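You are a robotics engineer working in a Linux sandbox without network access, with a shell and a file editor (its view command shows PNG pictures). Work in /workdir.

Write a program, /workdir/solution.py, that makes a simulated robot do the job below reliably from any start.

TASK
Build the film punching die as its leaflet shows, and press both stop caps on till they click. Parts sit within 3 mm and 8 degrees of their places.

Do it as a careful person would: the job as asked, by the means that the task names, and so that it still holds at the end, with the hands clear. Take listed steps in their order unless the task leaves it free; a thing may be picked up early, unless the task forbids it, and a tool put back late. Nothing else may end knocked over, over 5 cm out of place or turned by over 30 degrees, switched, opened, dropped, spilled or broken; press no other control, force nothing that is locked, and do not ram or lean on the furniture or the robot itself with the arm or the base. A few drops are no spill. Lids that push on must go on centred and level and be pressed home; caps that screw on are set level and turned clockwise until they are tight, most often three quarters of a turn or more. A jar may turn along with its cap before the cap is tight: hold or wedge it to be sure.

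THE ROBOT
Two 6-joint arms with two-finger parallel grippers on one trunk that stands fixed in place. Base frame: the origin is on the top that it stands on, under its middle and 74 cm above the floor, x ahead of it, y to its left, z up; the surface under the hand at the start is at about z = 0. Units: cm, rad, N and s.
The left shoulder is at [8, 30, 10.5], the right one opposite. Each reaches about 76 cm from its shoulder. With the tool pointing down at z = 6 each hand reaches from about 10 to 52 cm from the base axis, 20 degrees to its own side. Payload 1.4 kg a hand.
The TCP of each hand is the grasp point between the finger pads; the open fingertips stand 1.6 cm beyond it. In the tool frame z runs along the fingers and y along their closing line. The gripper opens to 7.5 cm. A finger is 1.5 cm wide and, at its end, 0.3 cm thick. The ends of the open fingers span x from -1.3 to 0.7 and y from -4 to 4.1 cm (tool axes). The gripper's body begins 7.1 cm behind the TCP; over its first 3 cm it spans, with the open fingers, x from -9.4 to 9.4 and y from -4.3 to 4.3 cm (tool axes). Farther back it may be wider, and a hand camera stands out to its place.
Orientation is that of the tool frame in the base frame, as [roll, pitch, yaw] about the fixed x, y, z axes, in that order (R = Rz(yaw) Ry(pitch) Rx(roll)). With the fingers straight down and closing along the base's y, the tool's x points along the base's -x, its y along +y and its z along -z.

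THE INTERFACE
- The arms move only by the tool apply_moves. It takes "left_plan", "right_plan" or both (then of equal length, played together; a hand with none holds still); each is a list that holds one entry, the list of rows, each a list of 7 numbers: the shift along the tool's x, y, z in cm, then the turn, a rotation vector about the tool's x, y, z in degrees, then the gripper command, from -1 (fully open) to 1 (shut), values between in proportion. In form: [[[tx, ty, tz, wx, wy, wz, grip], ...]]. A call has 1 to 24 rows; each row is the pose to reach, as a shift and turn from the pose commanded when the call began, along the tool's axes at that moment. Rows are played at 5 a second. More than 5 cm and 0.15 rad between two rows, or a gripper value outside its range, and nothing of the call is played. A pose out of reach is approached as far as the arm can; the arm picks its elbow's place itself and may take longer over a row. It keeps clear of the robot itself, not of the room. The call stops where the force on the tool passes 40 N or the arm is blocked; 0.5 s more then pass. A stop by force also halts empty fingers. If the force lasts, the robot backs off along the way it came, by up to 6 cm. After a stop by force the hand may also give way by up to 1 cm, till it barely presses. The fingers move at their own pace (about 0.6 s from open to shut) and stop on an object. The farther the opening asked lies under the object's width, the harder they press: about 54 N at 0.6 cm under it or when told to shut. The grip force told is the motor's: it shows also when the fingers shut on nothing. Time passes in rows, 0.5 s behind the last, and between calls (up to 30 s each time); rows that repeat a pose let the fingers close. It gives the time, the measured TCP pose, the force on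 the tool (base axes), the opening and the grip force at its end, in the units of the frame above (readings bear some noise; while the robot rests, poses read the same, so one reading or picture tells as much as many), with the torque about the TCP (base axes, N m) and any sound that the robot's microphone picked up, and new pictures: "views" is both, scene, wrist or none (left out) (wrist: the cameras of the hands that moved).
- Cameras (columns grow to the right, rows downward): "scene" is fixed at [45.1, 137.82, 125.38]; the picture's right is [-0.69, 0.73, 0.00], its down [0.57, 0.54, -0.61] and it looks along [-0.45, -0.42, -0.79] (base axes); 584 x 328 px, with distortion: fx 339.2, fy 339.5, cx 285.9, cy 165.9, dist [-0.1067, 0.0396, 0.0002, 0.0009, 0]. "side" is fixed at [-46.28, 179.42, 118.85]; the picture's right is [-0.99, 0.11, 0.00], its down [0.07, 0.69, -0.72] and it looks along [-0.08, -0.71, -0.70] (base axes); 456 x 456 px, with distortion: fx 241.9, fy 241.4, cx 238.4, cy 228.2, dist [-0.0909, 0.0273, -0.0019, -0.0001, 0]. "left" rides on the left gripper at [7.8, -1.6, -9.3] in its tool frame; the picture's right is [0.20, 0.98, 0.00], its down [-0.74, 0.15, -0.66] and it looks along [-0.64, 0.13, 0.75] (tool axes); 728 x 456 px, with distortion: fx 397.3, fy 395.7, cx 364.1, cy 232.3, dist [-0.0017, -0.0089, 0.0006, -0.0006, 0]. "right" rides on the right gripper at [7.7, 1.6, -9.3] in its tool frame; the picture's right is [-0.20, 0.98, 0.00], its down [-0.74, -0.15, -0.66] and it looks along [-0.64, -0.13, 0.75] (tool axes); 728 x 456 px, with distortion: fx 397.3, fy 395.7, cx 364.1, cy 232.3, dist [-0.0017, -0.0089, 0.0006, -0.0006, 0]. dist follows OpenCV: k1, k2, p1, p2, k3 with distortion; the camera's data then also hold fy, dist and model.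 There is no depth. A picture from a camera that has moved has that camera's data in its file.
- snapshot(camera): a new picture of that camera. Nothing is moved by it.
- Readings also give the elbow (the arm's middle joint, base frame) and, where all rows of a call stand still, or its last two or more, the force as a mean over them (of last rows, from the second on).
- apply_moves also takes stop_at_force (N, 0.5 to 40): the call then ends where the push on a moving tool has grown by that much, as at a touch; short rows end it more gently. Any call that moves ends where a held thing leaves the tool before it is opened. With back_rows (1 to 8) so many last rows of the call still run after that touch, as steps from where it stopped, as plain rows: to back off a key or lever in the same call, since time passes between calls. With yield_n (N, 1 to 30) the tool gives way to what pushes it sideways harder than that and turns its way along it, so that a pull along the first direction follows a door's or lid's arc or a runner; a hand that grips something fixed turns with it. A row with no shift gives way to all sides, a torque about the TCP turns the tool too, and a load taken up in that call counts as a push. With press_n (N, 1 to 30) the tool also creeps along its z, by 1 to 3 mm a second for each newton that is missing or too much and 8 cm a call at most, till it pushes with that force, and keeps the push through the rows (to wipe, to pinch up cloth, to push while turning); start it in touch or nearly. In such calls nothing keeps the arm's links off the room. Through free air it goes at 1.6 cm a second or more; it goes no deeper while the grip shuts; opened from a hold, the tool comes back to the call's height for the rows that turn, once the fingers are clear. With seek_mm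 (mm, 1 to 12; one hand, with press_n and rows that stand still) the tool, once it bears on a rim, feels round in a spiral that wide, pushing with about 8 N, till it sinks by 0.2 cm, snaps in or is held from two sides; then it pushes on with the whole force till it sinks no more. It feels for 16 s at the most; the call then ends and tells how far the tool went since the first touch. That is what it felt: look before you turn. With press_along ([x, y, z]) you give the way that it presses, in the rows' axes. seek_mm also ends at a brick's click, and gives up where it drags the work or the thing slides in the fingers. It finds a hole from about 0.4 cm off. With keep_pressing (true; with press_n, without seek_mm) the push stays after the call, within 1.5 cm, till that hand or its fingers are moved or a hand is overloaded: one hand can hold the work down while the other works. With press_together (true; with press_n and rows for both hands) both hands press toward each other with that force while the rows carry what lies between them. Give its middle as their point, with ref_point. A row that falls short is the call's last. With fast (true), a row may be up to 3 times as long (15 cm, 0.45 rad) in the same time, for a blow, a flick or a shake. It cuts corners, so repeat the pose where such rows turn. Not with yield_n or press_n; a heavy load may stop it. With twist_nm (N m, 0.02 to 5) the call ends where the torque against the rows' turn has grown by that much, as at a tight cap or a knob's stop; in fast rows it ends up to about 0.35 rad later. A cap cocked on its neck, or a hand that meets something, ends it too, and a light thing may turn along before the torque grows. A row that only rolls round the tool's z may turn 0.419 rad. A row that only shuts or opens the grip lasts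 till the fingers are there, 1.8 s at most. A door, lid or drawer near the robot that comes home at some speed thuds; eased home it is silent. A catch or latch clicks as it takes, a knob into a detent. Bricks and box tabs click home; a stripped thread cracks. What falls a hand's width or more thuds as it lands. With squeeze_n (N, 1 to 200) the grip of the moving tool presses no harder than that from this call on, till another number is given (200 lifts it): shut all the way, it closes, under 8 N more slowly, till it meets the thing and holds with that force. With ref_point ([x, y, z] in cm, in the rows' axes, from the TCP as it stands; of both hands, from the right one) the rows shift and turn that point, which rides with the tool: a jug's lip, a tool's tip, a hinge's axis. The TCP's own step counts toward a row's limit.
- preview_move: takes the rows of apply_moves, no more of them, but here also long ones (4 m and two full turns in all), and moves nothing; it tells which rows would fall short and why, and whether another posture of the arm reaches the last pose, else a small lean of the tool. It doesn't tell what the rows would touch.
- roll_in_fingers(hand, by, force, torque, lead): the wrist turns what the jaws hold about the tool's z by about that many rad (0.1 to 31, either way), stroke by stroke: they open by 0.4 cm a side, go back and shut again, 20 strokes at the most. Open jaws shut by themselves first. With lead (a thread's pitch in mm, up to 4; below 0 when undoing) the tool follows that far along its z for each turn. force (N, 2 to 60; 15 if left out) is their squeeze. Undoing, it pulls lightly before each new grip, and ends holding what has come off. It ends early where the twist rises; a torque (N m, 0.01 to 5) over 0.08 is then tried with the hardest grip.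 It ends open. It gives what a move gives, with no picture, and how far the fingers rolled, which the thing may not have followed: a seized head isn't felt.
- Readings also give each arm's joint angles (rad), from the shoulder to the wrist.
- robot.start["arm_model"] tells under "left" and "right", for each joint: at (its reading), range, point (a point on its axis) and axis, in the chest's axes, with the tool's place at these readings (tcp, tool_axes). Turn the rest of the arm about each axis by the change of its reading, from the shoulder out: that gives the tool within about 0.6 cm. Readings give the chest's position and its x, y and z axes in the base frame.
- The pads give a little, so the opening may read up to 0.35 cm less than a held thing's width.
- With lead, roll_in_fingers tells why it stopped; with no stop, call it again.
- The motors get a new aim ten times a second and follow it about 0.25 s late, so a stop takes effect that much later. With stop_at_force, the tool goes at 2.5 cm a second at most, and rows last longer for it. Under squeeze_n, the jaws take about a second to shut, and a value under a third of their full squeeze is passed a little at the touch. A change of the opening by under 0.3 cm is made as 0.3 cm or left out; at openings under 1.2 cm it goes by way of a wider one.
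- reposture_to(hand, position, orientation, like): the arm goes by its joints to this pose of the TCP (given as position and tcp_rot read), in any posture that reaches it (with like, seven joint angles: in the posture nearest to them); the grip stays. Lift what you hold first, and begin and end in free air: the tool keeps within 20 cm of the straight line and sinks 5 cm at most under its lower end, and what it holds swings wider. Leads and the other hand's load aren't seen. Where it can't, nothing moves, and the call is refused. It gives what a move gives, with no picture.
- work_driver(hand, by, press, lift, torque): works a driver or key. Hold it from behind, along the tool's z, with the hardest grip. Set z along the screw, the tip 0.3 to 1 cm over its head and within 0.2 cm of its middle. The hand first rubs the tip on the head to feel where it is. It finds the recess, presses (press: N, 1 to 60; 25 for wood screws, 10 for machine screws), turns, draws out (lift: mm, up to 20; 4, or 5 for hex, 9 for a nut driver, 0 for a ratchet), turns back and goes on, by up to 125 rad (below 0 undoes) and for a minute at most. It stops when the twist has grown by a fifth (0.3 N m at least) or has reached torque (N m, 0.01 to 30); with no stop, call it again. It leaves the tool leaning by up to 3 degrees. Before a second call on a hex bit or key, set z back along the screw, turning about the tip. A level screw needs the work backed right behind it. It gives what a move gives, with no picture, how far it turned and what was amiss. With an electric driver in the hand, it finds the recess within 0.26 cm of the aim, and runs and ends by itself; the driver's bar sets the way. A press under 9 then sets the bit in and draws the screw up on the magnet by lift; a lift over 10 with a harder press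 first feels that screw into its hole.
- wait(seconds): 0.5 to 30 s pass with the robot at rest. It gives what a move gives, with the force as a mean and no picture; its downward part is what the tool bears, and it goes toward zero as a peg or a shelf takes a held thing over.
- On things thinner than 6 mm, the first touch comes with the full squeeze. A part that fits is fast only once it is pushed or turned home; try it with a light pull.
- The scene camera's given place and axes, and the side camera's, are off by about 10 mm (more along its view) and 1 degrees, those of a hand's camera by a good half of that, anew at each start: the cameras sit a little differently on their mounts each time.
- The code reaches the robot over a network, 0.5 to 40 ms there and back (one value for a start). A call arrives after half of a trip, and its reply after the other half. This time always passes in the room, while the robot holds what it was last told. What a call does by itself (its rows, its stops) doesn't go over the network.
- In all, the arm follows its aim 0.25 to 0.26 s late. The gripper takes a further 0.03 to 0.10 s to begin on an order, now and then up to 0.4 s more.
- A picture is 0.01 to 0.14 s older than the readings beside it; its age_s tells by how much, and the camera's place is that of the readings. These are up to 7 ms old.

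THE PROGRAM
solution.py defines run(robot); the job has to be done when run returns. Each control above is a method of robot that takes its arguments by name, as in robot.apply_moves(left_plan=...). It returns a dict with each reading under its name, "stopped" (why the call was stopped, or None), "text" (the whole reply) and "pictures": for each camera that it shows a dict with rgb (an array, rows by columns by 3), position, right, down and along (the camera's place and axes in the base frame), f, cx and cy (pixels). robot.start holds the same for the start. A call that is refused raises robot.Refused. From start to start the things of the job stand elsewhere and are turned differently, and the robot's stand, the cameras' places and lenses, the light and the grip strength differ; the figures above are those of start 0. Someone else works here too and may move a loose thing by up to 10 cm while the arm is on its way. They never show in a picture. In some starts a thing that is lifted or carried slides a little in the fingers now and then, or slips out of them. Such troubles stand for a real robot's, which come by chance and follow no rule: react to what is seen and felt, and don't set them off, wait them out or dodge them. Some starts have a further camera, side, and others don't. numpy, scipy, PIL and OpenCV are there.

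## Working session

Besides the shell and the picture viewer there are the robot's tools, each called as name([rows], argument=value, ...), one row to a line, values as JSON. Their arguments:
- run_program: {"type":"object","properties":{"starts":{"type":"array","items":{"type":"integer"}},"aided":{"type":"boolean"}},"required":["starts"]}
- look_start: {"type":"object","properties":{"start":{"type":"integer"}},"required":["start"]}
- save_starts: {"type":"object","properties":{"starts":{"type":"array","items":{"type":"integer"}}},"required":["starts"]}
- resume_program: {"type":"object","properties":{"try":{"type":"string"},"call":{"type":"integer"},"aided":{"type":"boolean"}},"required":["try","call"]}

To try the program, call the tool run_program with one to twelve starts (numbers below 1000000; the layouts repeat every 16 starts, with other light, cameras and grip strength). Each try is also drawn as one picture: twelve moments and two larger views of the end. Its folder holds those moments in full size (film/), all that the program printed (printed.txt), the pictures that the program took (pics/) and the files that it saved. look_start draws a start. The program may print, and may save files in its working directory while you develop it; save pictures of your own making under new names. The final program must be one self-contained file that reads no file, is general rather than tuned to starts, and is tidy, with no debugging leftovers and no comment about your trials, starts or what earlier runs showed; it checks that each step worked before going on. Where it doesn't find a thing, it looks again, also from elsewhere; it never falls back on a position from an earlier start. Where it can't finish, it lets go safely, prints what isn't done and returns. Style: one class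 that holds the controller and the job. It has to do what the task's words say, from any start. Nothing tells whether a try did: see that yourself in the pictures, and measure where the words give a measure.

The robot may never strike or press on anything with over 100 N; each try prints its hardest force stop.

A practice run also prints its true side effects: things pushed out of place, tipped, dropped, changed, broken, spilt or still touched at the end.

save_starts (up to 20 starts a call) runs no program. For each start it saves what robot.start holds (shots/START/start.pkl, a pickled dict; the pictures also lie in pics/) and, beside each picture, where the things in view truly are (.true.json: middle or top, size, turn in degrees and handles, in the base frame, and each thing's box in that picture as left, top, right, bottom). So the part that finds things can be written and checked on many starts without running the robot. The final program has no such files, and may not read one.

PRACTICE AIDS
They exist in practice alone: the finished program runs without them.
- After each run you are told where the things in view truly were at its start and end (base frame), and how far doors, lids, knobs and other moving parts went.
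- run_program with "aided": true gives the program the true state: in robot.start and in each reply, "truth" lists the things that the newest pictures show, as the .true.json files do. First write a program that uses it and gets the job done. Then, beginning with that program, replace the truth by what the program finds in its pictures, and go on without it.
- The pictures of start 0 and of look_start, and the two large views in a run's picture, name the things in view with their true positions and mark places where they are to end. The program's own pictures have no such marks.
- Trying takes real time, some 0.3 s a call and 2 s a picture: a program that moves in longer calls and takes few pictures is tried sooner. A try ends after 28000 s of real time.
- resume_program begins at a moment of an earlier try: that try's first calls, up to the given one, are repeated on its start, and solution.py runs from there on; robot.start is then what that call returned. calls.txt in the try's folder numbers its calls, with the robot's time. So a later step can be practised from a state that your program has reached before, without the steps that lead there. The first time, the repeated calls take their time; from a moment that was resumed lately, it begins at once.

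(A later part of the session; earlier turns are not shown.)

```bash
cd /workdir; cat src/e_control.py
```

```text
# ---------------------------------------------------------------- the controller and the job

HOME = np.array([0.0, -0.3, 1.62, 1.44, 1.57, 0.0])
TRAVEL = np.array([-0.1, 1.7, 1.44, 1.57])
# Views from above: the side that the camera looks to, and the arm's heading (inward is positive).
SWEEP = ((1, -0.2), (1, 0.4), (1, 0.85), (-1, 1.15), (-1, 0.6), (-1, 0.0))
OUTER_SWEEP = ((-1, -0.6), (-1, -1.2), (1, -1.5), (1, -0.85))
# How far each search for a part shifts the stations' headings.
VEERS = (0, 0, 0.25, -0.25, 0)
MARKS = ("base", "rack", "die plate", "guide plate", "top plate")
TIGHT = ("dowel", "cap")
GOOD_FIT, FAIR_FIT = 0.75, 0.55
ROUNDS, TAPS = 18, 14
REGRASP_COST = 4.0
MOST_FORCE = 39


def overhead(side, heading):
    return HOME + (heading, 0, 0, 0, -0.43 * side, 1.9 * side)


def grip_for(opening):
    return float(np.clip(1 - opening / 3.75, -1, 1))


def caught(off):
    """About how likely a guide's lead-in is to catch a part that comes down so far off its middle."""
    return np.exp(-0.5 * np.square(norm(off[..., :2]) / 0.1))


def nearest_alike(name, pose, to):
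    """Of the poses in which a thing looks the same, the one turned most like another."""
    turned = yaw_of(inv(pose) @ to)
    step = 2 * np.pi / KINDS[name].turns if KINDS[name].turns else 1e-9
    return pose @ flat(0, 0, np.rint(turned / step) * step)


class Setback(Exception):
    """Something went amiss that a new attempt may mend."""


class DieBuilder:
    def __init__(self, robot):
        self.robot = robot
        self.arms = {hand: new_arm(robot.start, hand) for hand in HANDS}
        self.things, self.sightings, self.blanks, self.clicked, self.base = [], [], [], False, None
        self.random, self.whim = np.random.default_rng(0), 0.0
        self.read(robot.start)
        for hand, arm in self.arms.items():
            arm.hand, arm.aim, arm.grip, arm.held, arm.bench, arm.stations = hand, arm.joints, -1.0, None, None, {}
            arm.is_down = False
            arm.view = new_view(robot.start["pictures"][hand])
            arm.mount = inv(forward(arm, arm.joints)[0]) @ arm.view.given

    # ------------------------------------------------------------ moving

    def read(self, reply):
        self.reply = reply
        for sound in re.findall(r"snap|click|pop", " ".join(re.findall(r"heard.*", reply.get("text", "")))):
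            self.clicked = sound != "pop"
        for hand, arm in self.arms.items():
            if hand + "_position" in reply:
                pose = frame(Rotation.from_euler("xyz", reply[hand + "_tcp_rot"]).as_matrix(), reply[hand + "_position"])
                arm.joints = inverse(arm, pose, np.array(reply[hand + "_joint angles"])[JOINTS], arm.low - 0.1, arm.high + 0.1)[0]
                arm.opening, arm.force = reply[hand + "_gripper_width"], np.array(reply[hand + "_ft_force"])

    @staticmethod
    def rows(arm, path, grip):
        steps = twist(inv(forward(arm, arm.aim)[0]) @ forward(arm, np.array(path))[0])
        return {arm.hand + "_plan": [[[*map(float, step[:3]), *map(float, step[3:] / DEG), grip] for step in steps]]}

    def play(self, arm, path, **options):
        """Plays a list of joint angles, one a row. True if the arm was not stopped on the way."""
        for first in range(0, len(path), 24):
            part = path[first:first + 24]
            self.read(self.robot.apply_moves(**self.rows(arm, part, arm.grip), views="none", **options))
            stopped = self.reply["stopped"] or "out of reach" in self.reply["text"]
            arm.aim = arm.joints if stopped else part[-1]
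            if arm.held and arm.opening < arm.width - 0.4:
                thing, arm.held = arm.held, None
                thing.state, thing.pose = "lost", self.tool(arm) @ arm.hold
                raise Setback(f"the {thing.kind.part} slipped out of the fingers")
            if stopped:
                return False
        return True

    @staticmethod
    def swing(arm, start, end, pace=1.0):
        """Rows that turn the joints evenly from start to end, easing in and out."""
        poses = forward(arm, np.linspace(start, end, 21))[0]
        steps = twist(inv(poses[:-1]) @ poses[1:])
        count = int(20 * 1.3 * max(norm(steps[:, :3]).max() / 4.8, norm(steps[:, 3:]).max() / 0.145) / pace) + 1
        speed = np.minimum(1, np.minimum(np.arange(count) + 1, count - np.arange(count)) / (1 + min(3, count // 4)))
        return [start + (end - start) * part for part in np.cumsum(speed) / speed.sum()]

    @staticmethod
    def line(arm, start, end, step=1.5):
        """Rows that take the tool straight from start to end."""
        first, last = forward(arm, np.array([start, end]))[0]
        whole = twist(inv(first) @ last)
        parts = np.linspace(0, 1, int(max(norm(whole[:3]) / step, norm(whole[3:]) / 0.08)) + 2)[1:]
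        poses = np.array([first @ untwist(whole * part) for part in parts])
        return list(inverse(arm, poses, start + np.outer(parts, end - start), arm.low - 0.1, arm.high + 0.1)[0])

    def open_to(self, arm, opening, **options):
        arm.grip = grip_for(opening)
        self.play(arm, [arm.aim] * 4, **options)

    def tool(self, arm):
        return true_tool(arm, arm.joints)

    def move(self, arm, tool, step=1.0, **options):
        """Moves straight to a tool pose, allowing for how far the arm now rests from its aim."""
        aim = np.clip(arm.aim + joints_for(arm, tool, arm.joints)[0] - arm.joints, arm.low + 0.005, arm.high - 0.005)
        return self.play(arm, self.line(arm, arm.aim, aim, step) + [aim], **options)

    def settle(self, arm, tool, within=0.08, tries=3):
        """Moves warily to a tool pose and corrects till the readings agree with it."""
        for _ in range(tries):
            self.move(arm, tool, 0.5, stop_at_force=15)
            off = twist(inv(self.tool(arm)) @ tool)
            if norm(off[:3]) < within and norm(off[3:]) < within / 8:
                return
        if norm(off[:3]) > 0.9:
            raise Setback("the hand does not get to its place")

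    def press(self, arm, tool, force, slack=0.35):
        """Pushes down to a tool pose with a force. The joints' friction may pass for a touch, so it pushes again till the
        hand gets no further, and somewhat harder while the hand is more than the slack too high. True if it met something."""
        most = min(force + 10, MOST_FORCE)
        for _ in range(6):
            before, deep = self.tool(arm)[2, 3], shift(z=-1 - force / 4) @ tool
            if self.move(arm, deep, max(0.2, (before - deep[2, 3]) / 21), stop_at_force=force):
                break
            if before - self.tool(arm)[2, 3] < 0.12:
                if self.tool(arm)[2, 3] < tool[2, 3] + slack or force >= most:
                    break
                force = min(force + 5, most)
        met = "force" in (self.reply["stopped"] or "")
        self.relax(arm)
        return met

    def relax(self, arm):
        """Takes off the pressure that is left where the aim lies far beyond the hand."""
        if norm(np.subtract(*forward(arm, np.array([arm.aim, arm.joints]))[0][:, :3, 3])) > 1.5:
            self.play(arm, self.line(arm, arm.aim, arm.joints))

    def lift(self, arm, rise):
        """Rises straight up."""
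        tool = shift(z=rise) @ self.tool(arm)
        aim = np.clip(joints_for(arm, shift(z=0.4) @ tool, arm.joints)[0], arm.low + 0.005, arm.high - 0.005)
        path = self.line(arm, arm.aim, arm.joints) + self.line(arm, arm.joints, aim, 0.6) + [aim]
        if self.play(arm, path) and self.tool(arm)[2, 3] < tool[2, 3] - 0.2:
            self.move(arm, tool, 0.6)

    def make_way(self, arm):
        for other in self.arms.values():
            if other is not arm and abs(other.aim[0]) > 0.05:
                self.play(other, self.swing(other, other.aim, HOME))

    def come_down(self, arm, tool, rise):
        """From the travel posture to a rise over a tool pose."""
        self.make_way(arm)
        travel, overhead, near, _ = self.way_down(arm, tool, rise)
        arm.is_down = True
        if not self.play(arm, self.swing(arm, arm.aim, travel) + self.swing(arm, travel, overhead, 0.7) + self.swing(arm, overhead, near, 0.4) + [near]):
            raise Setback("the arm was stopped on its way")
        self.move(arm, shift(z=rise) @ tool)

    def go_up(self, arm, rise=0.0):
        """Straight up by a rise, and on to the travel posture."""
        if arm.is_down:
            travel, overhead, _, _ = self.way_down(arm, self.tool(arm), rise)
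            if rise and self.tool(arm)[2, 3] < 14:
                self.lift(arm, rise)
            arm.is_down = not self.play(arm, self.swing(arm, arm.aim, overhead, 0.4) + self.swing(arm, overhead, travel, 0.7))

    # ------------------------------------------------------------ looking

    def look(self, arm):
        """A picture of the resting hand's camera, with the place that the calibration gives it."""
        view = new_view(self.robot.snapshot(camera=arm.hand)["pictures"][arm.hand])
        view.hand, view.joints, view.opening, view.labels = arm.hand, arm.joints, arm.opening, None
        view.riders = [(hand_shape(arm.opening + 0.6 * bool(arm.held)), np.eye(4))] + ([(arm.held.kind.shape, arm.hold)] if arm.held else [])
        self.settle_view(view)
        return view

    def settle_view(self, view):
        view.tool = true_tool(self.arms[view.hand], view.joints)
        view.camera = view.tool @ self.arms[view.hand].mount

    def labelled(self, view):
        if view.labels is None:
            arm = self.arms[view.hand]
            view.labels = colour_labels(view, arm.bench, [(shape, inv(arm.mount) @ pose) for shape, pose in view.riders])
        return view, view.camera

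    def sight(self, view, movers, without=()):
        """What fit takes: these shapes in a view, with the hand and the other things in front of them."""
        riders = view.riders[:1] if any(t.state == "held" for t in without) else view.riders
        blockers = [(shape, view.tool @ pose) for shape, pose in riders]
        blockers += [(t.kind.shape, t.pose) for t in self.things if t.state not in ("held", "lost") and all(t is not other for other in without)
                     and min(norm(t.pose[:2, 3] - pose[:2, 3]) for _, pose in movers) < 22]
        return view, view.camera, movers, blockers

    def fit_thing(self, view, name, pose, spread, without=()):
        found = fit([self.sight(view, [(KINDS[name].shape, pose)], without)], pose, np.array(spread))
        found.pose = found.move @ pose
        return found

    def named(self, name, state=None):
        return [t for t in self.things if t.kind.part == name and state in (None, t.state)]

    def add_thing(self, name, pose, state="loose"):
        self.things.append(Bag(name=name, kind=KINDS[name], pose=pose, state=state, mark=Bag(pose=pose), on=None, set_down=False, troubles=0))
        return self.things[-1]

    def note_sighting(self, view, thing, found):
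        self.sightings.append(new_sighting(self.arms[view.hand], view, view.camera, thing.mark, found.pose, found.info))

    def recalibrate(self):
        """Fits the arms and marks anew; what sits on the base or the rack goes along with it."""
        calibrate(self.arms, self.sightings)
        for thing in self.things:
            if thing.name in MARKS and thing.state in ("fixed", "loose") and thing.mark:
                for rider in self.things:
                    if rider.on is thing:
                        rider.pose = thing.mark.pose @ inv(thing.pose) @ rider.pose
                thing.pose = thing.mark.pose

    # ------------------------------------------------------------ the survey

    def sweep(self, arm, stations, first=True):
        """Pictures from above. The first ones are kept, and show the fingers open and shut in turn."""
        views = []
        for k, station in enumerate(stations):
            self.make_way(arm)
            arm.grip, goal = -1.0 if first and k % 2 == 0 else 1.0, overhead(*station)
            if self.play(arm, self.swing(arm, arm.aim, goal) + [goal] * 2):
                views.append(self.look(arm))
                views[-1].older = arm.stations.get(station)
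                if first:
                    arm.stations[station] = views[-1]
        return views

    def find_mount(self, arm, views):
        """Finds where the camera sits on the hand from the outline of the fingers, open and shut."""
        mount = inv(forward(arm, views[0].joints)[0]) @ views[0].given
        sights = []
        for group in ([v for v in views if v.opening > 5], [v for v in views if v.opening < 5]):
            mean = Bag(lens=group[0].lens, rgb=np.mean([v.rgb for v in group], 0))
            sights.append((mean, mount, [(finger_outline(np.mean([v.opening for v in group])), np.eye(4))], []))
        best = max((fit(sights, mount, np.array([0.7] * 3 + [0.6 * DEG] * 3), seed) for seed in range(3)), key=lambda found: found.share)
        arm.mount, arm.bench = inv(best.move) @ mount, bench_colour(views)

    def spot_marks(self, views, names=MARKS):
        """Seeks large things in each view by itself. A plate that was dropped may lie aslant on something."""
        spotted = []
        for view in views:
            self.settle_view(view)
            grid = new_grid((0, view.camera[1, 3] - 36), (60, view.camera[1, 3] + 36), 0.4)
            for name in names:
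                kind = KINDS[name]
                chart = colour_map([self.labelled(view)], kind.colour, grid, kind.top, 0.55)
                fits = [self.fit_thing(view, name, flat(x, y, yaw + flip), (0.5, 0.5, 1.2, 0.06, 0.06, 0.04), self.things)
                        for _, x, y, yaw in find_outline(chart, grid, kind.outline, kind.turns, 2, 1.05) for flip in (0, np.pi)[:3 - kind.turns]]
                found = max(fits, key=lambda f: f.share * (f.count > 90), default=None)
                if found and found.share > GOOD_FIT + 0.03 and found.count > 90:
                    spotted.append(Bag(view=view, name=name, share=found.share, pose=found.pose))
        for spot in sorted(spotted, key=lambda spot: -spot.share):
            present = [t for t in self.things if t.state != "lost"]
            thing = next((t for t in present if t.name == spot.name), None)
            pose = nearest_alike(spot.name, spot.pose, thing.pose if thing else np.eye(4))
            if any(t is not thing and t.state == "loose" and norm(t.pose[:2, 3] - pose[:2, 3]) < 2.5 for t in present):
                continue
            thing = thing or self.add_thing(spot.name, flat(*pose[:2, 3], yaw_of(pose)), "fixed" if spot.name in MARKS[:2] else "loose")
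            if self.base and (pose[2, 3] > 0.8 or pose[2, 2] < np.cos(5 * DEG)):
                thing.pose, thing.mark = pose, None
            elif thing.mark:
                self.note_sighting(spot.view, thing, self.fit_thing(spot.view, spot.name, pose, (0.05, 0.05, 0.1, 0.005, 0.005, 0.005), self.things))

    def measure_marks(self, view, slack=1.0):
        """Notes where a view shows the large things whose places are known."""
        for thing in self.things:
            if thing.name in MARKS and thing.state in ("fixed", "loose") and thing.mark and norm(thing.pose[:2, 3] - view.camera[:2, 3]) < 45:
                found = self.fit_thing(view, thing.name, thing.pose, slack * np.array([0.3, 0.3, 0.3, 0.012, 0.012, 0.012]), [thing])
                if found.share > GOOD_FIT and found.count > 70:
                    self.note_sighting(view, thing, found)

    def bench_beyond(self, arm, station, views):
        """Whether the views show bench under and beyond the place of the hand at a station."""
        place = forward(arm, overhead(*station))[0][:2, 3]
        place = place + 7 * unit(place - arm.points[0, :2])
        return colour_map([self.labelled(v) for v in views], "bench", new_grid(place - 6, place + 6, 0.5), 0).mean() > 0

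    def survey(self, veer):
        """Looks over the bench with both hands and calibrates them on what they see."""
        views = {}
        for arm in self.arms.values():
            self.play(arm, self.swing(arm, arm.aim, HOME))
        for hand, arm in self.arms.items():
            views[hand] = self.sweep(arm, [(side, min(heading + veer, 1.15)) for side, heading in SWEEP])
            if arm.bench is None:
                self.find_mount(arm, views[hand])
            self.spot_marks(views[hand])
        for hand, arm in self.arms.items():
            if any(np.sign(arm.points[0, 1]) * base.pose[1, 3] > 15 for base in self.named("base")):
                for station in OUTER_SWEEP:
                    if not self.bench_beyond(arm, station, views[hand]):
                        break
                    views[hand] += self.sweep(arm, [station])
                self.spot_marks(views[hand][len(SWEEP):])
        views = sum(views.values(), [])
        if self.sightings:
            self.recalibrate()
            self.sightings = []
            for view in views:
                self.settle_view(view)
                self.measure_marks(view, 1.5)
            self.recalibrate()
        for view in views:
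            self.settle_view(view)
        return views

    # ------------------------------------------------------------ finding the parts

    def candidates(self, name, views):
        """Places where the views show such a part standing free on the bench: (merit, pose)."""
        kind, sights, spotted, out = KINDS[name], [self.labelled(view) for view in views], [], []
        for view, camera in sights:
            grid = new_grid((0, camera[1, 3] - 33), (62, camera[1, 3] + 33), 0.15)
            chart = colour_map([(view, camera)], kind.colour, grid, kind.top)
            spotted += [Bag(view=view, score=score, pose=flat(*place)) for score, *place in find_outline(chart, grid, kind.outline, kind.turns, 6)]
        while spotted:
            best = max(spotted, key=lambda spot: spot.score)
            near = [norm(spot.pose[:2, 3] - best.pose[:2, 3]) < 1.5 for spot in spotted]
            group, spotted = ([spot for spot, close in zip(spotted, near) if close == side] for side in (True, False))
            top = carry(best.pose, [(0, 0, kind.top)])
            watchers = sum(in_sight(view, camera, top, self.sight(view, [(kind.shape, best.pose)])[3])[0]
                           and abs(top[0, 1] - camera[1, 3]) < 31 for view, camera in sights)
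            support = sum(spot.score for spot in group) / max(watchers, len(group))
            grid = new_grid(top[0, :2] - 14, top[0, :2] + 14, 0.4)
            around = carry(best.pose, np.c_[kind.outline + 1.5 * unit(kind.outline), np.zeros(len(kind.outline))])[None, :, :2]
            if support < 0.6 or sample(colour_map(sights, "bench", grid, 0.5), (around - grid.low) / grid.cell).mean() < -0.3:
                continue
            fits = [self.fit_thing(spot.view, name, spot.pose, (0.2, 0.2, 0.3, 0.004, 0.004, 0.08 if kind.turns else 1e-3)) for spot in group]
            weights = [1e-6 + found.count * found.share ** 4 for found in fits]
            place = np.average([found.pose[:2, 3] for found in fits], 0, weights)
            share = np.average([found.share for found in fits], weights=[1 + found.count for found in fits])
            out.append((support / 2 + share, flat(*place, yaw_of(fits[np.argmax(weights)].pose))))
        return out
```

```bash
cd /workdir; cat src/f_plan.py
```

```text
    def missing(self, name):
        return len(self.named(name)) - len(self.named(name, "lost")) < PARTS.count(name)

    def blanks_near(self, place):
        return sum(norm(blank - place[:2]) < 1.5 for blank in self.blanks)

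    def find_parts(self, views, leeway=0.0):
        """Adds the missing parts that the views show standing."""
        wanted = list(filter(self.missing, dict.fromkeys(PARTS)))
        self.spot_marks(views, [name for name in wanted if name in MARKS])
        offers = [(merit - 0.15 * self.blanks_near(pose[:, 3]), name, pose) for name in wanted if name not in MARKS for merit, pose in self.candidates(name, views)]
        for merit, name, pose in sorted(offers, key=lambda offer: -offer[0]):
            least = (1.38 if KINDS[name].colour == "pale" else 1.15) - leeway
            if merit > least and self.missing(name) and self.clearance(pose[None, :3, 3] + 0.3 * UP, None) > 0.4:
                self.add_thing(name, pose)

    def find_changes(self, views):
        """Places on the bench or on a large thing where something lies that was not there at first, the clearest first."""
        grid = new_grid((0, -80), (64, 80), 0.25)
        floors, layers = np.zeros(grid.size[::-1], np.float32), []
        present = [t for t in self.things if t.state not in ("held", "lost")]
        for thing in sorted((t for t in present if t.name in MARKS), key=lambda t: t.pose[2, 3] + t.kind.top):
            paint(grid, floors, thing.kind.outline, thing.pose, float(thing.pose[2, 3] + thing.kind.top))
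        for view in (view for view in views if view.older):
            self.settle_view(view.older)
            layers.append((view, news_in(self.labelled(view)[0], self.labelled(view.older)[0])))
            for thing in (t for t in present if t.state == "seated" or t.set_down or t.name not in MARKS):
                pixels, seen = project(view, view.camera, carry(thing.pose, thing.kind.shape.corners))
                if seen.any():
                    hull = cv2.convexHull(np.rint(pixels).astype(np.int32))
                    cv2.polylines(cv2.fillConvexPoly(layers[-1][1], hull, (0, 0)), [hull], True, (0, 0), 9)
        chart, found = np.zeros_like(floors), []
        for z in np.unique(floors) if layers else ():
            total = sum(from_above(view, view.camera, layer, grid, z + 0.6) for view, layer in layers)
            chart = np.where(floors == z, total[..., 0] / np.maximum(total[..., 1], 1.5), chart)
        chart = cv2.GaussianBlur(chart, (0, 0), 0.6 / grid.cell)
        while chart.max() > 0.2:
            patches = cv2.connectedComponents((chart > chart.max() / 2).astype(np.uint8))[1]
            patch = patches == patches.flat[chart.argmax()]
            row, column = np.argwhere(patch).mean(0)
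            place = np.r_[grid.low + grid.cell * np.array([column, row]), np.median(floors[patch])]
            if self.over_clutter(place) > 0:
                found.append((chart.max() / 2 ** self.blanks_near(place), place))
            chart[cv2.dilate(patch.astype(np.uint8), np.ones((9, 9))) > 0] = 0
        return [place for strength, place in sorted(found, key=lambda offer: -offer[0]) if strength > 0.2]

    def map_clutter(self, views):
        """Heights that the things which are not of this job may have: no higher than the lowest
        point through which bench is seen, and no steeper than a leaflet on its stand."""
        grid = new_grid((-10, -90), (80, 90), 0.5)
        sights = [self.labelled(view) for view in views]

        def bench_through(z):
            seen = sum(from_above(view, camera, (view.labels == 1).astype(np.float32), grid, z) for view, camera in sights)
            return cv2.morphologyEx((seen > 0.8).astype(np.uint8), cv2.MORPH_OPEN, np.ones((2, 2)))

        free = bench_through(0)
        for thing in self.things:
            paint(grid, free, thing.kind.outline + 2.5 * unit(thing.kind.outline), thing.pose, 1)
        free = cv2.morphologyEx(free, cv2.MORPH_CLOSE, np.ones((4, 4)))
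        inland = grid.cell * cv2.distanceTransform(1 - free, cv2.DIST_L2, 5)
        grid.heights = np.where(free, -9, np.minimum(1.5 + 2 * inland, 27)).astype(np.float32)
        for z in (9, 7, 5, 3):
            grid.heights[(bench_through(z) > 0) & (grid.heights > z)] = z
        self.clutter = grid

    # ------------------------------------------------------------ planning

    def over_clutter(self, points):
        cells = np.clip(np.rint((points[..., :2] - self.clutter.low) / self.clutter.cell).astype(int), 0, np.array(self.clutter.size) - 1)
        return points[..., 2] - self.clutter.heights[cells[..., 1], cells[..., 0]]

    def clearance(self, points, without):
        """The least gap between each set of points and the known things."""
        gaps, middle = np.full(points.shape[:-1], 3.0), points.reshape(-1, 3).mean(0)
        for thing in self.things:
            if thing is not without and thing.state not in ("held", "lost") and norm(thing.pose[:2, 3] - middle[:2]) < 28:
                low = points[..., 2] < carry(thing.pose, thing.kind.shape.corners)[:, 2].max() + 0.75
                gaps[low] = np.minimum(gaps[low], gap_to(thing.kind.shape, thing.pose, points[low]))
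        return gaps.min(-1)

    def rate(self, arm, thing, grasps, pose, rise, slack, spot, allowed=True):
        """For each grasp of a part at a pose, the tool's pose and a cost: low where the arm is at ease there and
        a rise higher, the fingers have room to open by the slack, and the camera sees the spot."""
        tools, openings = pose @ grasps.poses, np.minimum(grasps.widths + 2 * slack, 7.5)
        costs = np.where(allowed, grasps.costs + np.square(norm(tools[:, :2, 3] - arm.points[0, :2]) / 35), np.inf)
        chosen = np.flatnonzero(costs < np.inf)
        joints, miss = joints_for(arm, np.array([tools[chosen], shift(z=rise) @ tools[chosen]]))
        margin = np.minimum(joints - arm.low, arm.high - joints).min((0, 2))
        costs[chosen] += np.where((miss.max(0) < 0.05) & (margin > 0.04), 0.1 / np.maximum(margin, 0.04), np.inf)
        chosen = np.flatnonzero(costs < np.inf)
        if len(chosen):
            hands = {opening: hand_points(opening) for opening in set(openings)}
            points = np.array([carry(tools[k], hands[openings[k]]) for k in chosen])
            gap = self.clearance(points, thing)
            costs[chosen] += np.where(gap > 0.12, 0.6 / np.maximum(gap, 0.12), np.inf) + 0.7 * np.maximum(0, 2 - self.over_clutter(points).min(-1))
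            tall = [t for t in self.things if t is not thing and t.state in ("fixed", "seated") and norm(t.pose[:2, 3] - spot[:2]) < 16]
            ring = spot + np.c_[circle(0, 0, 0.5, 6), np.full(6, 0.1)]
            for k in chosen[costs[chosen] < np.inf] if tall else ():
                eye = (tools[k] @ arm.mount)[:3, 3] + UP * rise / 2
                costs[k] += 2 * np.any([hidden(t.kind.shape, t.pose, eye, ring) for t in tall], 0).mean()
        costs += self.whim * self.random.random(len(costs))
        return Bag(arm=arm, alike=grasps.alike, tools=tools, openings=openings, costs=costs, rise=rise, tried=set(), spot=None, then=None)

    def rate_pick(self, arm, thing, pose):
        """Beside a small part the fingers first feel for the bench, if they have room down there."""
        grasps = GRASPS[thing.name]
        for feel in (False,) if (thing.on or thing).name in MARKS else (True, False):
            tips = 0.15 if feel else grasps.height
            rated = self.rate(arm, thing, grasps, shift(z=tips - grasps.height) @ pose, OVER_PARTS - tips, 0.7, pose[:3, 3] + UP * 0.7 * thing.kind.top)
            rated.feel = feel
            if rated.costs.min() < np.inf:
                break
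        return rated

    def rate_seat(self, arm, thing, pose, rise):
        return self.rate(arm, thing, GRASPS[thing.name], pose, rise + 0.8, 0.35, pose[:3, 3] + UP * (rise if thing.name not in MARKS else 9))

    def rate_spot(self, arm, thing, spot, righting=False):
        """Rates setting a part down on the bench, as it is or turned a quarter toward upright."""
        grasps, pose = GRASPS[thing.name], spot @ righted(thing.kind) if righting else spot
        rated = self.rate(arm, thing, grasps, pose, OVER_PARTS, 0.7, spot[:3, 3] + UP * 9, grasps.righting | (not righting))
        rated.spot, rated.then = pose, thing.kind.then if righting else thing.name
        return rated

    @staticmethod
    def way_down(arm, tool, rise):
        """Joint angles from the travel posture down to a tool pose: travel, overhead, a rise over it, there."""
        there = joints_for(arm, tool)[0]
        near = joints_for(arm, shift(z=rise) @ tool, there)[0]
        axis = np.cross(UP, unit(tool[:3, 3] - arm.points[0]))
        place = np.r_[tool[:2, 3], max(15.0, tool[2, 3] + rise + 1.5)]
        joints, miss = joints_for(arm, np.array([frame(frame(-lean * unit(axis))[:3, :3] @ tool[:3, :3], place) for lean in np.arange(0, 0.9, 0.05)]), near)
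        overhead = joints[np.argmin(np.maximum(miss, 0.05) + 30 * np.maximum(0, np.maximum(arm.low - joints, joints - arm.high).max(-1) + 0.03))]
        travel = np.r_[min(overhead[0], 1.05), TRAVEL, np.clip(overhead[5], -1.9, 1.9)]
        return [travel, np.clip(overhead, arm.low + 0.03, arm.high - 0.03), near, there]

    def passable(self, rated, k):
        """Whether the arm gets to a grasp without meeting itself; with little room to spare, it costs more."""
        if k in rated.tried:
            return True
        rated.tried.add(k)
        arm, tool = rated.arm, rated.tools[k]
        stops = [arm.aim] + self.way_down(arm, tool, rated.rise)
        path = [joints for a, b, count in zip(stops, stops[1:], (5, 6, 3, 2)) for joints in np.linspace(a, b, count + 1)[1:]]
        for room, more in ((1.2, 2.5), (0.4, np.inf)):
            around = joints_for(arm, np.array([shift(x, y, -room / 2) @ tool for x, y in circle(0, 0, room, 6)]), stops[-1])[0]
            if "short" not in self.robot.preview_move(**self.rows(arm, path + list(around), grip_for(rated.openings[k])))["text"]:
                return room > 1
            rated.costs[k] += more
        return False

    def best_pair(self, pairs, checked=True):
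        """Of rated picks and places, the cheapest two that one grasp joins."""
        while pairs:
            totals = np.array([np.where(place.alike, pick.costs[:, None] + place.costs, np.inf) for pick, place in pairs])
            which, i, j = np.unravel_index(totals.argmin(), totals.shape)
            pick, place = pairs[which]
            if totals.min() == np.inf:
                break
            if not checked or self.passable(pick, i) and self.passable(place, j):
                return Bag(arm=pick.arm, cost=totals.min(), grasp=i, pick=pick, place=place, regrasp=j)
        return None

    def free_spots(self, thing, righting=False):
        """Poses in which a part can be set down on the bench, with room round it. Righting needs the arm stretched further."""
        base, turns = self.base.pose, 1 if righting else thing.kind.turns
        outline = circle(0, 0, 3.0) if righting else thing.kind.outline + 1.0 * unit(thing.kind.outline)
        rim = np.c_[outline, np.full(len(outline), 0.3)]
        rim = np.vstack([np.linspace(a, b, 1 + int(norm(b - a)), endpoint=False) for a, b in zip(rim, np.roll(rim, 1, 0))] + [[(0, 0, 0.3)]])
        yaws = np.arange(0, 2 * np.pi / turns, np.pi / 6) if turns else [0.0]
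        hands = {min(self.arms.values(), key=lambda arm: norm(arm.points[0, :2] - pose[:2, 3])).hand for pose in (base, thing.pose)}
        offers = []
        for x in np.arange(14, 47, 2.0):
            for y in base[1, 3] + np.arange(-36, 31, 2.0):
                poses = np.array([flat(x, y, yaw) for yaw in yaws])
                points = np.array([carry(pose, rim) for pose in poses])
                gaps = np.where(self.over_clutter(points).min(-1) > 0, self.clearance(points, thing), -1)
                strain = max(abs(norm(self.arms[hand].points[0, :2] - (x, y)) - (36 if righting else 28)) for hand in hands)
                if gaps.max() > 0.5:
                    offers.append((strain / 6 - gaps.mean(), poses[gaps > 0.5]))
        spots = []
        for _, poses in sorted(offers, key=lambda offer: offer[0]):
            if len(spots) < (10 if righting else 6) and all(norm(poses[0, :2, 3] - other[0, :2, 3]) > 5 for other in spots):
                spots.append(poses)
        return [pose for poses in spots for pose in poses]

    def plan(self, thing, seat, rise):
        """How to bring a part to its seat (a fallen one: to a spot where it is righted), or where no grasp
        does that well, to a spot on the bench from which one does."""
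        def pairs_from(pose):
            picks = {hand: self.rate_pick(arm, thing, pose) for hand, arm in self.arms.items()}
            return [(picks[place.arm.hand], place) for place in places], picks.values()

        places = []
        spots = self.free_spots(thing, True) if thing.kind.then else None
        for arm in self.arms.values():
            rated = [self.rate_seat(arm, thing, seat, rise)] if spots is None else [self.rate_spot(arm, thing, spot, True) for spot in spots]
            places += sorted(rated, key=lambda place: place.costs.min())[:8]
        pairs, picks = pairs_from(thing.pose)
        direct = self.best_pair(pairs)
        if direct and (thing.set_down or thing.on or thing.kind.then
                       or direct.cost < min(pick.costs.min() for pick in picks) + min(place.costs.min() for place in places) + REGRASP_COST):
            return direct
        ways = [Bag(there=[(pick, self.rate_spot(pick.arm, thing, spot)) for pick in picks if pick.costs.min() < np.inf], onward=pairs_from(spot)[0])
                for spot in self.free_spots(thing)]

        def cost(way, checked=False):
            legs = [self.best_pair(pairs, checked) for pairs in (way.there, way.onward)]
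            return sum(leg.cost for leg in legs) if all(legs) else np.inf

        while ways:
            way = min(ways, key=cost)
            hoped = cost(way)
            if not hoped < (direct.cost + REGRASP_COST / 2 if direct else np.inf):
                break
            if cost(way, True) <= hoped:
                return self.best_pair(way.there)
        return direct
```

```bash
cd /workdir; cat src/g_job.py
```

```text
    # ------------------------------------------------------------ following the parts by sight

    def learn(self, arm):
        """A picture that also improves the calibration."""
        view = self.look(arm)
        self.measure_marks(view, 1.7)
        self.recalibrate()
        self.settle_view(view)
        return view

    def sharpen(self, view, thing, spread):
        """Fits a standing thing, or what it stands on, anew to a picture. False if it is not there.
        A small part does not show how far away it is, so it keeps its height."""
        seen = thing.on or thing
        group = [t for t in self.things if t is seen or t.on is seen]
        movers = [t for t in group if t is seen or t.name in MARKS]
        large = seen.name in MARKS
        tilt = 0.04 * spread if large else 0.002
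        turn = spread / (2 + norm(seen.kind.outline).max()) if seen.kind.turns else 1e-4
        spreads = np.array([spread, spread, spread if large or spread > 0.1 else 0.02, tilt, tilt, turn])
        best = None
        for x, y in spread * np.vstack([(0, 0), circle(0, 0, 1.2, 6), circle(0, 0, 2.4, 10)]):
            start = shift(x, y)
            found = fit([self.sight(view, [(t.kind.shape, start @ t.pose) for t in movers], movers)], start @ seen.pose, spreads)
            found.share *= min(1, found.count / 50) if large and spread >= 0.3 else 1
            if best is None or found.share > best.share + 0.06:
                best, move = found, found.move @ start
            if best.share > GOOD_FIT or spread < 0.3:
                break
        if best.share < FAIR_FIT - 0.1 * bool(seen.kind.then):
            return False
        height = seen.pose[2, 3]
        for member in group:
            member.pose = move @ member.pose
        if not large:
            self.slide_to(view, seen, height)
        return True

    @staticmethod
    def slide_to(view, thing, height):
        """Shifts a thing along the line of sight to a height."""
        ray = carry(thing.pose, UP * thing.kind.top) - view.camera[:3, 3]
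        thing.pose = shift(*ray * (height - thing.pose[2, 3]) / ray[2]) @ thing.pose

    def see_hold(self, view):
        """Fits the held part to a picture, also where it has slid in the fingers. A small part does not
        show how far away it is, so it is only shifted across the line of sight."""
        arm = self.arms[view.hand]
        shape, pads = arm.held.kind.shape, UP * (TOUCH - 0.8)
        ray = pads - arm.mount[:3, 3]
        along = view.tool @ frame((0, np.arctan2(ray[0], ray[2]), 0), pads)
        sights = [self.sight(view, [(shape, view.tool @ arm.taken)], [arm.held])]
        depth = 0.7 if arm.held.name in MARKS else 0.002
        best = near = fit(sights, along, np.array([0.06, 0.05, 0.06 * depth, 0.002, 0.002, 0.002]))
        for slide, swing in ((0.3, 0.03), (0.6, 0.08)):
            if best.share < 0.85:
                found = fit(sights, along, np.array([slide, 0.05, slide * depth, 0.002, swing, 0.002]))
                best = found if found.share > best.share + 0.1 + abs(found.x[4]) else best
        if best.share > FAIR_FIT:
            arm.hold = inv(view.tool) @ best.move @ view.tool @ arm.taken
            arm.taken = arm.taken if best is near else arm.hold
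            view.riders[1] = (shape, arm.hold)

    def offset(self, view, goal, spread=0.1):
        """How far a picture shows the held part from a goal on the base."""
        self.see_hold(view)
        if not self.sharpen(view, self.base, spread):
            self.sharpen(view, self.base, 0.5)
        return twist(inv(self.base.pose @ goal) @ view.tool @ self.arms[view.hand].hold)[:3]

    def identify(self, name, place):
        """Looks from close by whether a small part is at a place, and which way up. It might also be
        another part that somebody has stood there. True if it is the one sought."""
        looks = [self.rate(arm, None, CLOSE_LOOKS, shift(*place), 1.0, 0.7, place + 0.5 * UP) for arm in self.arms.values()]
        plan, offers = self.best_pair(list(zip(looks, looks))), [(0.68, None, None)]
        if plan:
            plan.arm.grip = grip_for(plan.pick.openings[plan.grasp])
            self.come_down(plan.arm, plan.pick.tools[plan.grasp], 0)
            view = self.learn(plan.arm)
            self.go_up(plan.arm)
            for rest, kind in KINDS.items():
                if kind.part == name or not kind.then and rest not in MARKS:
                    yaws = np.arange(0, 2 * np.pi / kind.turns, np.pi / 6) if kind.turns else [0]
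                    spread, favour = (0.5, 0.5, 0.1, 0.003, 0.003, 0.25 if kind.turns else 1e-3), 0.1 * (kind.part == name) + 0.04 * (rest == name)
                    fits = [self.fit_thing(view, rest, shift(*place) @ flat(x, y, yaw), spread) for yaw in yaws for x, y in [(0, 0), *circle(0, 0, 0.9, 5)]]
                    offers += [(found.share * min(1, found.count / 50) + favour, rest, found.pose) for found in fits]
        _, rest, pose = max(offers, key=lambda offer: offer[0])
        if not rest or KINDS[rest].part != name:
            self.blanks.append(place[:2])
            return False
        self.add_thing(rest, flat(*pose[:2, 3], yaw_of(pose), place[2]))
        return True

    def height_over_seat(self, arm, thing):
        """How far over its seat a picture shows a part that has been let go; None if it is not in its guide."""
        view = self.look(arm)
        thing.state, thing.on = "placed", None
        self.sharpen(view, self.base, 0.2)
        thing.pose = self.base.pose @ thing.seat
        tilt = 0.02 if thing.name in MARKS else 0.003
        found = self.fit_thing(view, thing.name, thing.pose, (0.03, 0.03, 0.4, tilt, tilt, 0.01), [thing])
        if found.share < FAIR_FIT:
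            thing.state = "lost"
            return None
        thing.state, thing.on = "seated", self.base
        return found.x[2]

    # ------------------------------------------------------------ picking up and setting down

    def pick(self, thing, plan):
        arm, grasps = plan.arm, GRASPS[thing.name]
        grasp, width = grasps.poses[plan.grasp], grasps.widths[plan.grasp]

        def tips_at(height):
            return thing.pose @ shift(z=height - grasps.height) @ grasp

        def follow(view, spread):
            if not any(self.sharpen(view, thing, wide) for wide in sorted({spread, 0.6})):
                thing.state = "lost"
                raise Setback(f"the {thing.name} is not where it was seen")
            return view

        arm.grip = grip_for(width + 1.6)
        self.come_down(arm, plan.pick.tools[plan.grasp], plan.pick.rise)
        follow(self.learn(arm), 0.6)
        self.settle(arm, tips_at(thing.kind.tall + 0.5), 0.15, 2)
        view = follow(self.look(arm), 0.2)
        if plan.pick.feel:
            self.settle(arm, tips_at(1.0), 0.15, 2)
            touched = self.press(arm, tips_at(0), 9)
            error = self.tool(arm)[2, 3] - tips_at(0)[2, 3]
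            if touched and abs(error) > 1.5:
                raise Setback(f"the fingers do not get down beside the {thing.name}")
            self.slide_to(view, thing, thing.pose[2, 3] + error * touched)
            self.lift(arm, grasps.height)
        self.settle(arm, tips_at(grasps.height))
        follow(self.look(arm), 0.1)
        off = twist(inv(self.tool(arm)) @ thing.pose @ grasp)
        self.open_to(arm, 0, squeeze_n=grasps.squeeze)
        if not -0.45 < arm.opening - width < 0.15:
            self.open_to(arm, width + 1.6)
            thing.state = "lost"
            raise Setback(f"the fingers did not get hold of the {thing.name}")
        # The pads square a part up and centre it; only its place and pitch between them stay as they were.
        arm.hold = arm.taken = frame((0, off[4], 0), (off[0], 0, off[2])) @ inv(grasp)
        arm.held, arm.grasp, arm.width = thing, plan.grasp, arm.opening
        thing.state, thing.on = "held", None
        self.lift(arm, plan.pick.rise)
        self.go_up(arm)

    def let_go(self, arm, slack):
        thing, arm.held = arm.held, None
        thing.state, thing.pose = "lost", self.tool(arm) @ arm.hold
        self.open_to(arm, GRASPS[thing.name].widths[arm.grasp] + 2 * slack)
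        return thing

    @staticmethod
    def regard(plan):
        """Regards the held part as lying in the fingers by the grasp that it is to be laid down with, which is alike."""
        arm, poses = plan.arm, GRASPS[plan.arm.held.name].poses
        turn = poses[arm.grasp] @ inv(poses[plan.regrasp])
        arm.hold, arm.taken, arm.grasp = arm.hold @ turn, arm.taken @ turn, plan.regrasp

    def set_down(self, plan):
        """Sets the held part on the bench, at the planned spot. A slim one would topple if it were let go under strain."""
        arm, goal, then = plan.arm, plan.place.spot, plan.place.then
        self.regard(plan)
        self.come_down(arm, goal @ inv(arm.hold), OVER_PARTS)
        self.see_hold(self.learn(arm))
        tool = goal @ inv(arm.hold)
        self.settle(arm, shift(z=2.0) @ tool, 0.15, 2)
        self.press(arm, tool, 8, 1.4)
        self.settle(arm, frame(tool[:3, :3], self.tool(arm)[:3, 3] + 0.1 * UP))
        thing = self.let_go(arm, 0.7)
        pose = thing.pose @ thing.kind.own @ inv(KINDS[then].own)
        thing.pose = flat(*pose[:2, 3], yaw_of(pose))
        self.go_up(arm, OVER_PARTS - 0.15)
        if then == thing.name:
            thing.state, thing.mark, thing.set_down = "loose", Bag(pose=thing.pose), True
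        else:
            self.identify(thing.kind.part, thing.pose[:3, 3])

    # ------------------------------------------------------------ seating

    def enter(self, arm, goal, rise):
        """Brings the held part into its guide. Each time that it lands on the rim tells something about
        the error of the pictures, most of which lies along the line of sight; the next try allows for it."""
        def tool_at(error, height):
            return self.base.pose @ goal @ shift(*error + UP * height) @ inv(arm.hold)

        ray = unit(carry(inv(arm.hold), arm.mount[:3, 3]))
        causes = np.vstack([0.04 * np.eye(3), 0.09 * ray, 0.05 * unit(ray * (1, 1, 0))])
        errors = (self.random.standard_normal((900, 5)) * self.random.choice((1, 1, 3), (900, 5))) @ causes
        errors = np.vstack([errors, -errors]) * (0.5 if arm.held.name in ("die plate", "guide plate") else 1)
        weights, alike = np.ones(len(errors)), caught(errors[:, None] - errors)
        for _ in range(TAPS):
            error = np.average(errors, 0, weights * alike[(alike @ weights).argmax()])
            for height in (0.6, 0.3, 0.3):
                self.settle(arm, tool_at(error, rise + height), 0.05)
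                off = self.offset(self.look(arm), goal) - error
                if norm(off[:2]) < 0.08 and off[2] < rise + 0.45:
                    break
            self.press(arm, tool_at(error, rise - 0.1), 10)
            off = self.offset(self.look(arm), goal)
            if 0.3 < rise - (off - error)[2] < 0.6:
                self.press(arm, shift(z=-0.6) @ self.tool(arm), GRASPS[arm.held.name].push)
                off = self.offset(self.look(arm), goal)
            if rise - (off - error)[2] > 0.6:
                if norm((off - error)[:2]) < 0.6:
                    return off[2]
                self.lift(arm, rise - off[2])
            below = rise - (off - errors)[:, 2]
            weights *= (1 - 0.8 * caught(off - errors)) * (0.03 + np.exp(-0.5 * np.square((below - 0.04) / 0.09)))
            self.lift(arm, 0.4)
        raise Setback(f"the {arm.held.name} does not go in")

    def tamp(self, arm, thing):
        """Presses a part that has been let go home with the shut fingertips."""
        top = carry(thing.pose, UP * thing.kind.tall)
        tool = frame(self.tool(arm)[:3, :3], top) @ shift(z=-TOUCH)
        self.settle(arm, shift(z=1.5) @ tool, 0.15, 2)
        self.open_to(arm, 0)
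        self.settle(arm, shift(z=0.8) @ tool)
        self.press(arm, tool, MOST_FORCE if thing.name in TIGHT else 15)
        self.lift(arm, 1.5)
        self.open_to(arm, 4)

    def push_home(self, arm, goal, rise):
        """Takes the held part into its guide and down it, harder each time while a tight one is not home."""
        thing, push = arm.held, GRASPS[arm.held.name].push
        if self.enter(arm, goal, rise) > 1.5:
            self.move(arm, self.base.pose @ goal @ shift(z=0.7) @ inv(arm.hold), 0.4, stop_at_force=15)
        for force in (push, 30, MOST_FORCE) if thing.name in TIGHT else (push,):
            self.press(arm, self.base.pose @ goal @ inv(arm.hold), force)
            off = self.offset(self.look(arm), goal)
            if self.is_home(thing, off[2]):
                break
        if not self.clicked and (norm(off[:2]) > 0.7 or off[2] > rise - 0.4):
            self.lift(arm, max(rise - off[2], 0) + 0.5)
            raise Setback(f"the {thing.name} is not in its guide")

    def is_home(self, thing, height):
        return self.clicked if thing.name == "cap" else height < 0.25

    def seat(self, plan, seat, rise):
        """Puts the held part on its seat, and sees (for a cap: also hears) that it is home."""
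        arm, thing = plan.arm, plan.arm.held
        self.regard(plan)
        # The top plate hides the base, so the first look is taken from beside it.
        self.come_down(arm, shift(6.0 * (thing.name == "top plate")) @ self.base.pose @ seat @ inv(arm.hold), rise + 1.2)
        self.offset(self.learn(arm), seat, 0.3)
        self.move(arm, shift(z=rise + 1.2) @ self.base.pose @ seat @ inv(arm.hold))
        thing.seat, self.clicked = seat, False
        try:
            self.push_home(arm, seat, rise)
            self.let_go(arm, 0.35)
        except Setback:
            if arm.held:
                raise
            # A part that slips out here may well have fallen into its guide.
            self.open_to(arm, GRASPS[thing.name].widths[arm.grasp] + 0.7)
        self.lift(arm, max(thing.kind.top + 0.6 - GRASPS[thing.name].height, 1.5))
        height = self.height_over_seat(arm, thing)
        for _ in range(3 * (thing.name != "spring")):
            if height is not None and not self.is_home(thing, height):
                self.tamp(arm, thing)
                height = self.height_over_seat(arm, thing)
        self.go_up(arm, rise)
        if height is None:
            raise Setback(f"the {thing.name} is not on its seat")
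        return self.is_home(thing, height)

    # ------------------------------------------------------------ the job

    def take_stock(self):
        for veer in (0, 0.25, 0.12):
            views = self.survey(veer)
            if self.named("base") and self.named("rack"):
                break
        else:
            raise Setback("the die's base or the dowel rack is nowhere to be seen")
        self.base, self.rack = self.named("base")[0], self.named("rack")[0]
        for x, y in RACK_DOWELS:
            self.add_thing("dowel", self.rack.pose @ shift(x, y)).on = self.rack
        self.find_parts(views)
        self.map_clutter(views)

    def search(self, name, effort):
        """Looks for a part: first from the stations that best see where it last was, then from all, at times shifted."""
        stations = [(arm, station) for arm in self.arms.values() for station in arm.stations]
        lost = self.named(name, "lost")
        if lost and not effort:
            points = np.c_[np.vstack([circle(*lost[-1].pose[:2, 3], radius) for radius in (3, 8)]), np.ones(32)]

            def worth(pair):
                arm, station = pair
                tool = true_tool(arm, overhead(*station))
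                seen = in_sight(arm.view, tool @ arm.mount, points, [(hand_shape(7.5), tool)])
                return (seen / norm(points - (tool @ arm.mount)[:3, 3]) ** 2).sum()

            best = sorted(map(worth, stations))[-4]
            stations = [pair for pair in stations if worth(pair) >= best]
        views = []
        for arm in self.arms.values():
            headings = [heading for _, heading in arm.stations]
            views += self.sweep(arm, [(side, min(max(heading + VEERS[effort], min(headings)), max(headings)))
                                      for owner, (side, heading) in stations if owner is arm], False)
        if name not in MARKS and any(self.identify(name, place) for place in self.find_changes(views)[:3]):
            return
        self.find_parts(views, 0.04 * effort)
        # A dowel that was lost at its hole in the rack, and shows nowhere else, is still in there.
        for thing, (x, y) in product(lost if name == "dowel" and effort else (), RACK_DOWELS):
            hole = self.rack.pose @ shift(x, y)
            if self.missing(name) and norm(hole[:2, 3] - thing.pose[:2, 3]) < 0.8:
                self.add_thing(name, hole).on = self.rack

    def put_aside(self, arm):
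        """Stands the held part on a free spot, to be taken anew."""
        thing = arm.held
        pick = Bag(arm=arm, costs=np.where(np.arange(len(GRASPS[thing.name].poses)) == arm.grasp, 0, np.inf), tried={arm.grasp})
        plan = self.best_pair([(pick, self.rate_spot(arm, thing, spot)) for spot in self.free_spots(thing)])
        if not plan:
            raise Setback(f"there is no room to set the {thing.name} down")
        self.set_down(plan)

    def free_hand(self, arm):
        self.go_up(arm, 3.0)
        if arm.held:
            self.put_aside(arm)

    def install(self, name, seat, rise):
        """Does one step of the leaflet. True once the part is seen on its seat."""
        searches, self.whim, self.blanks = 0, 0.0, []
        for _ in range(ROUNDS):
            thing = None
            try:
                for arm in self.arms.values():
                    self.free_hand(arm)
                while not self.named(name, "loose") and searches < len(VEERS):
                    searches += 1
                    self.search(name, searches - 1)
                if not self.named(name, "loose"):
                    print(f"The {name} is nowhere to be seen.")
                    break
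                place = self.base.pose @ seat
                thing = min(self.named(name, "loose"), key=lambda t: norm(t.pose[:2, 3] - place[:2, 3]))
                plan = self.plan(thing, place, rise)
                if not plan:
                    raise Setback(f"no grasp reaches the {thing.name}")
                self.pick(thing, plan)
                searches, thing = 0, None
                if plan.place.spot is None:
                    return self.seat(plan, seat, rise)
                self.set_down(plan)
            except Setback as setback:
                print(f"Trying again: {setback}.")
                self.whim = min(self.whim + 0.5, 3)
                if thing:
                    thing.troubles += 1
                    thing.state = "lost" if thing.state == "loose" and thing.troubles > 1 else thing.state
                    self.blanks += [thing.pose[:2, 3]] * (thing.state == "lost")
        return False

    def build(self):
        todo = list(STEPS)
        try:
            self.take_stock()
            while todo and self.install(*todo[0]):
                todo.pop(0)
        except (Setback, self.robot.Refused) as trouble:
            print(f"Giving up: {trouble}.")
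        for arm in self.arms.values():
            try:
                self.free_hand(arm)
                self.play(arm, self.swing(arm, arm.aim, HOME))
            except (Setback, self.robot.Refused) as trouble:
                print(f"The {arm.hand} arm stays where it is: {trouble}.")
        print("Not done: " + ", ".join(name for name, _, _ in todo) if todo else "The die is built and both caps have clicked.")


def run(robot):
    DieBuilder(robot).build()
```

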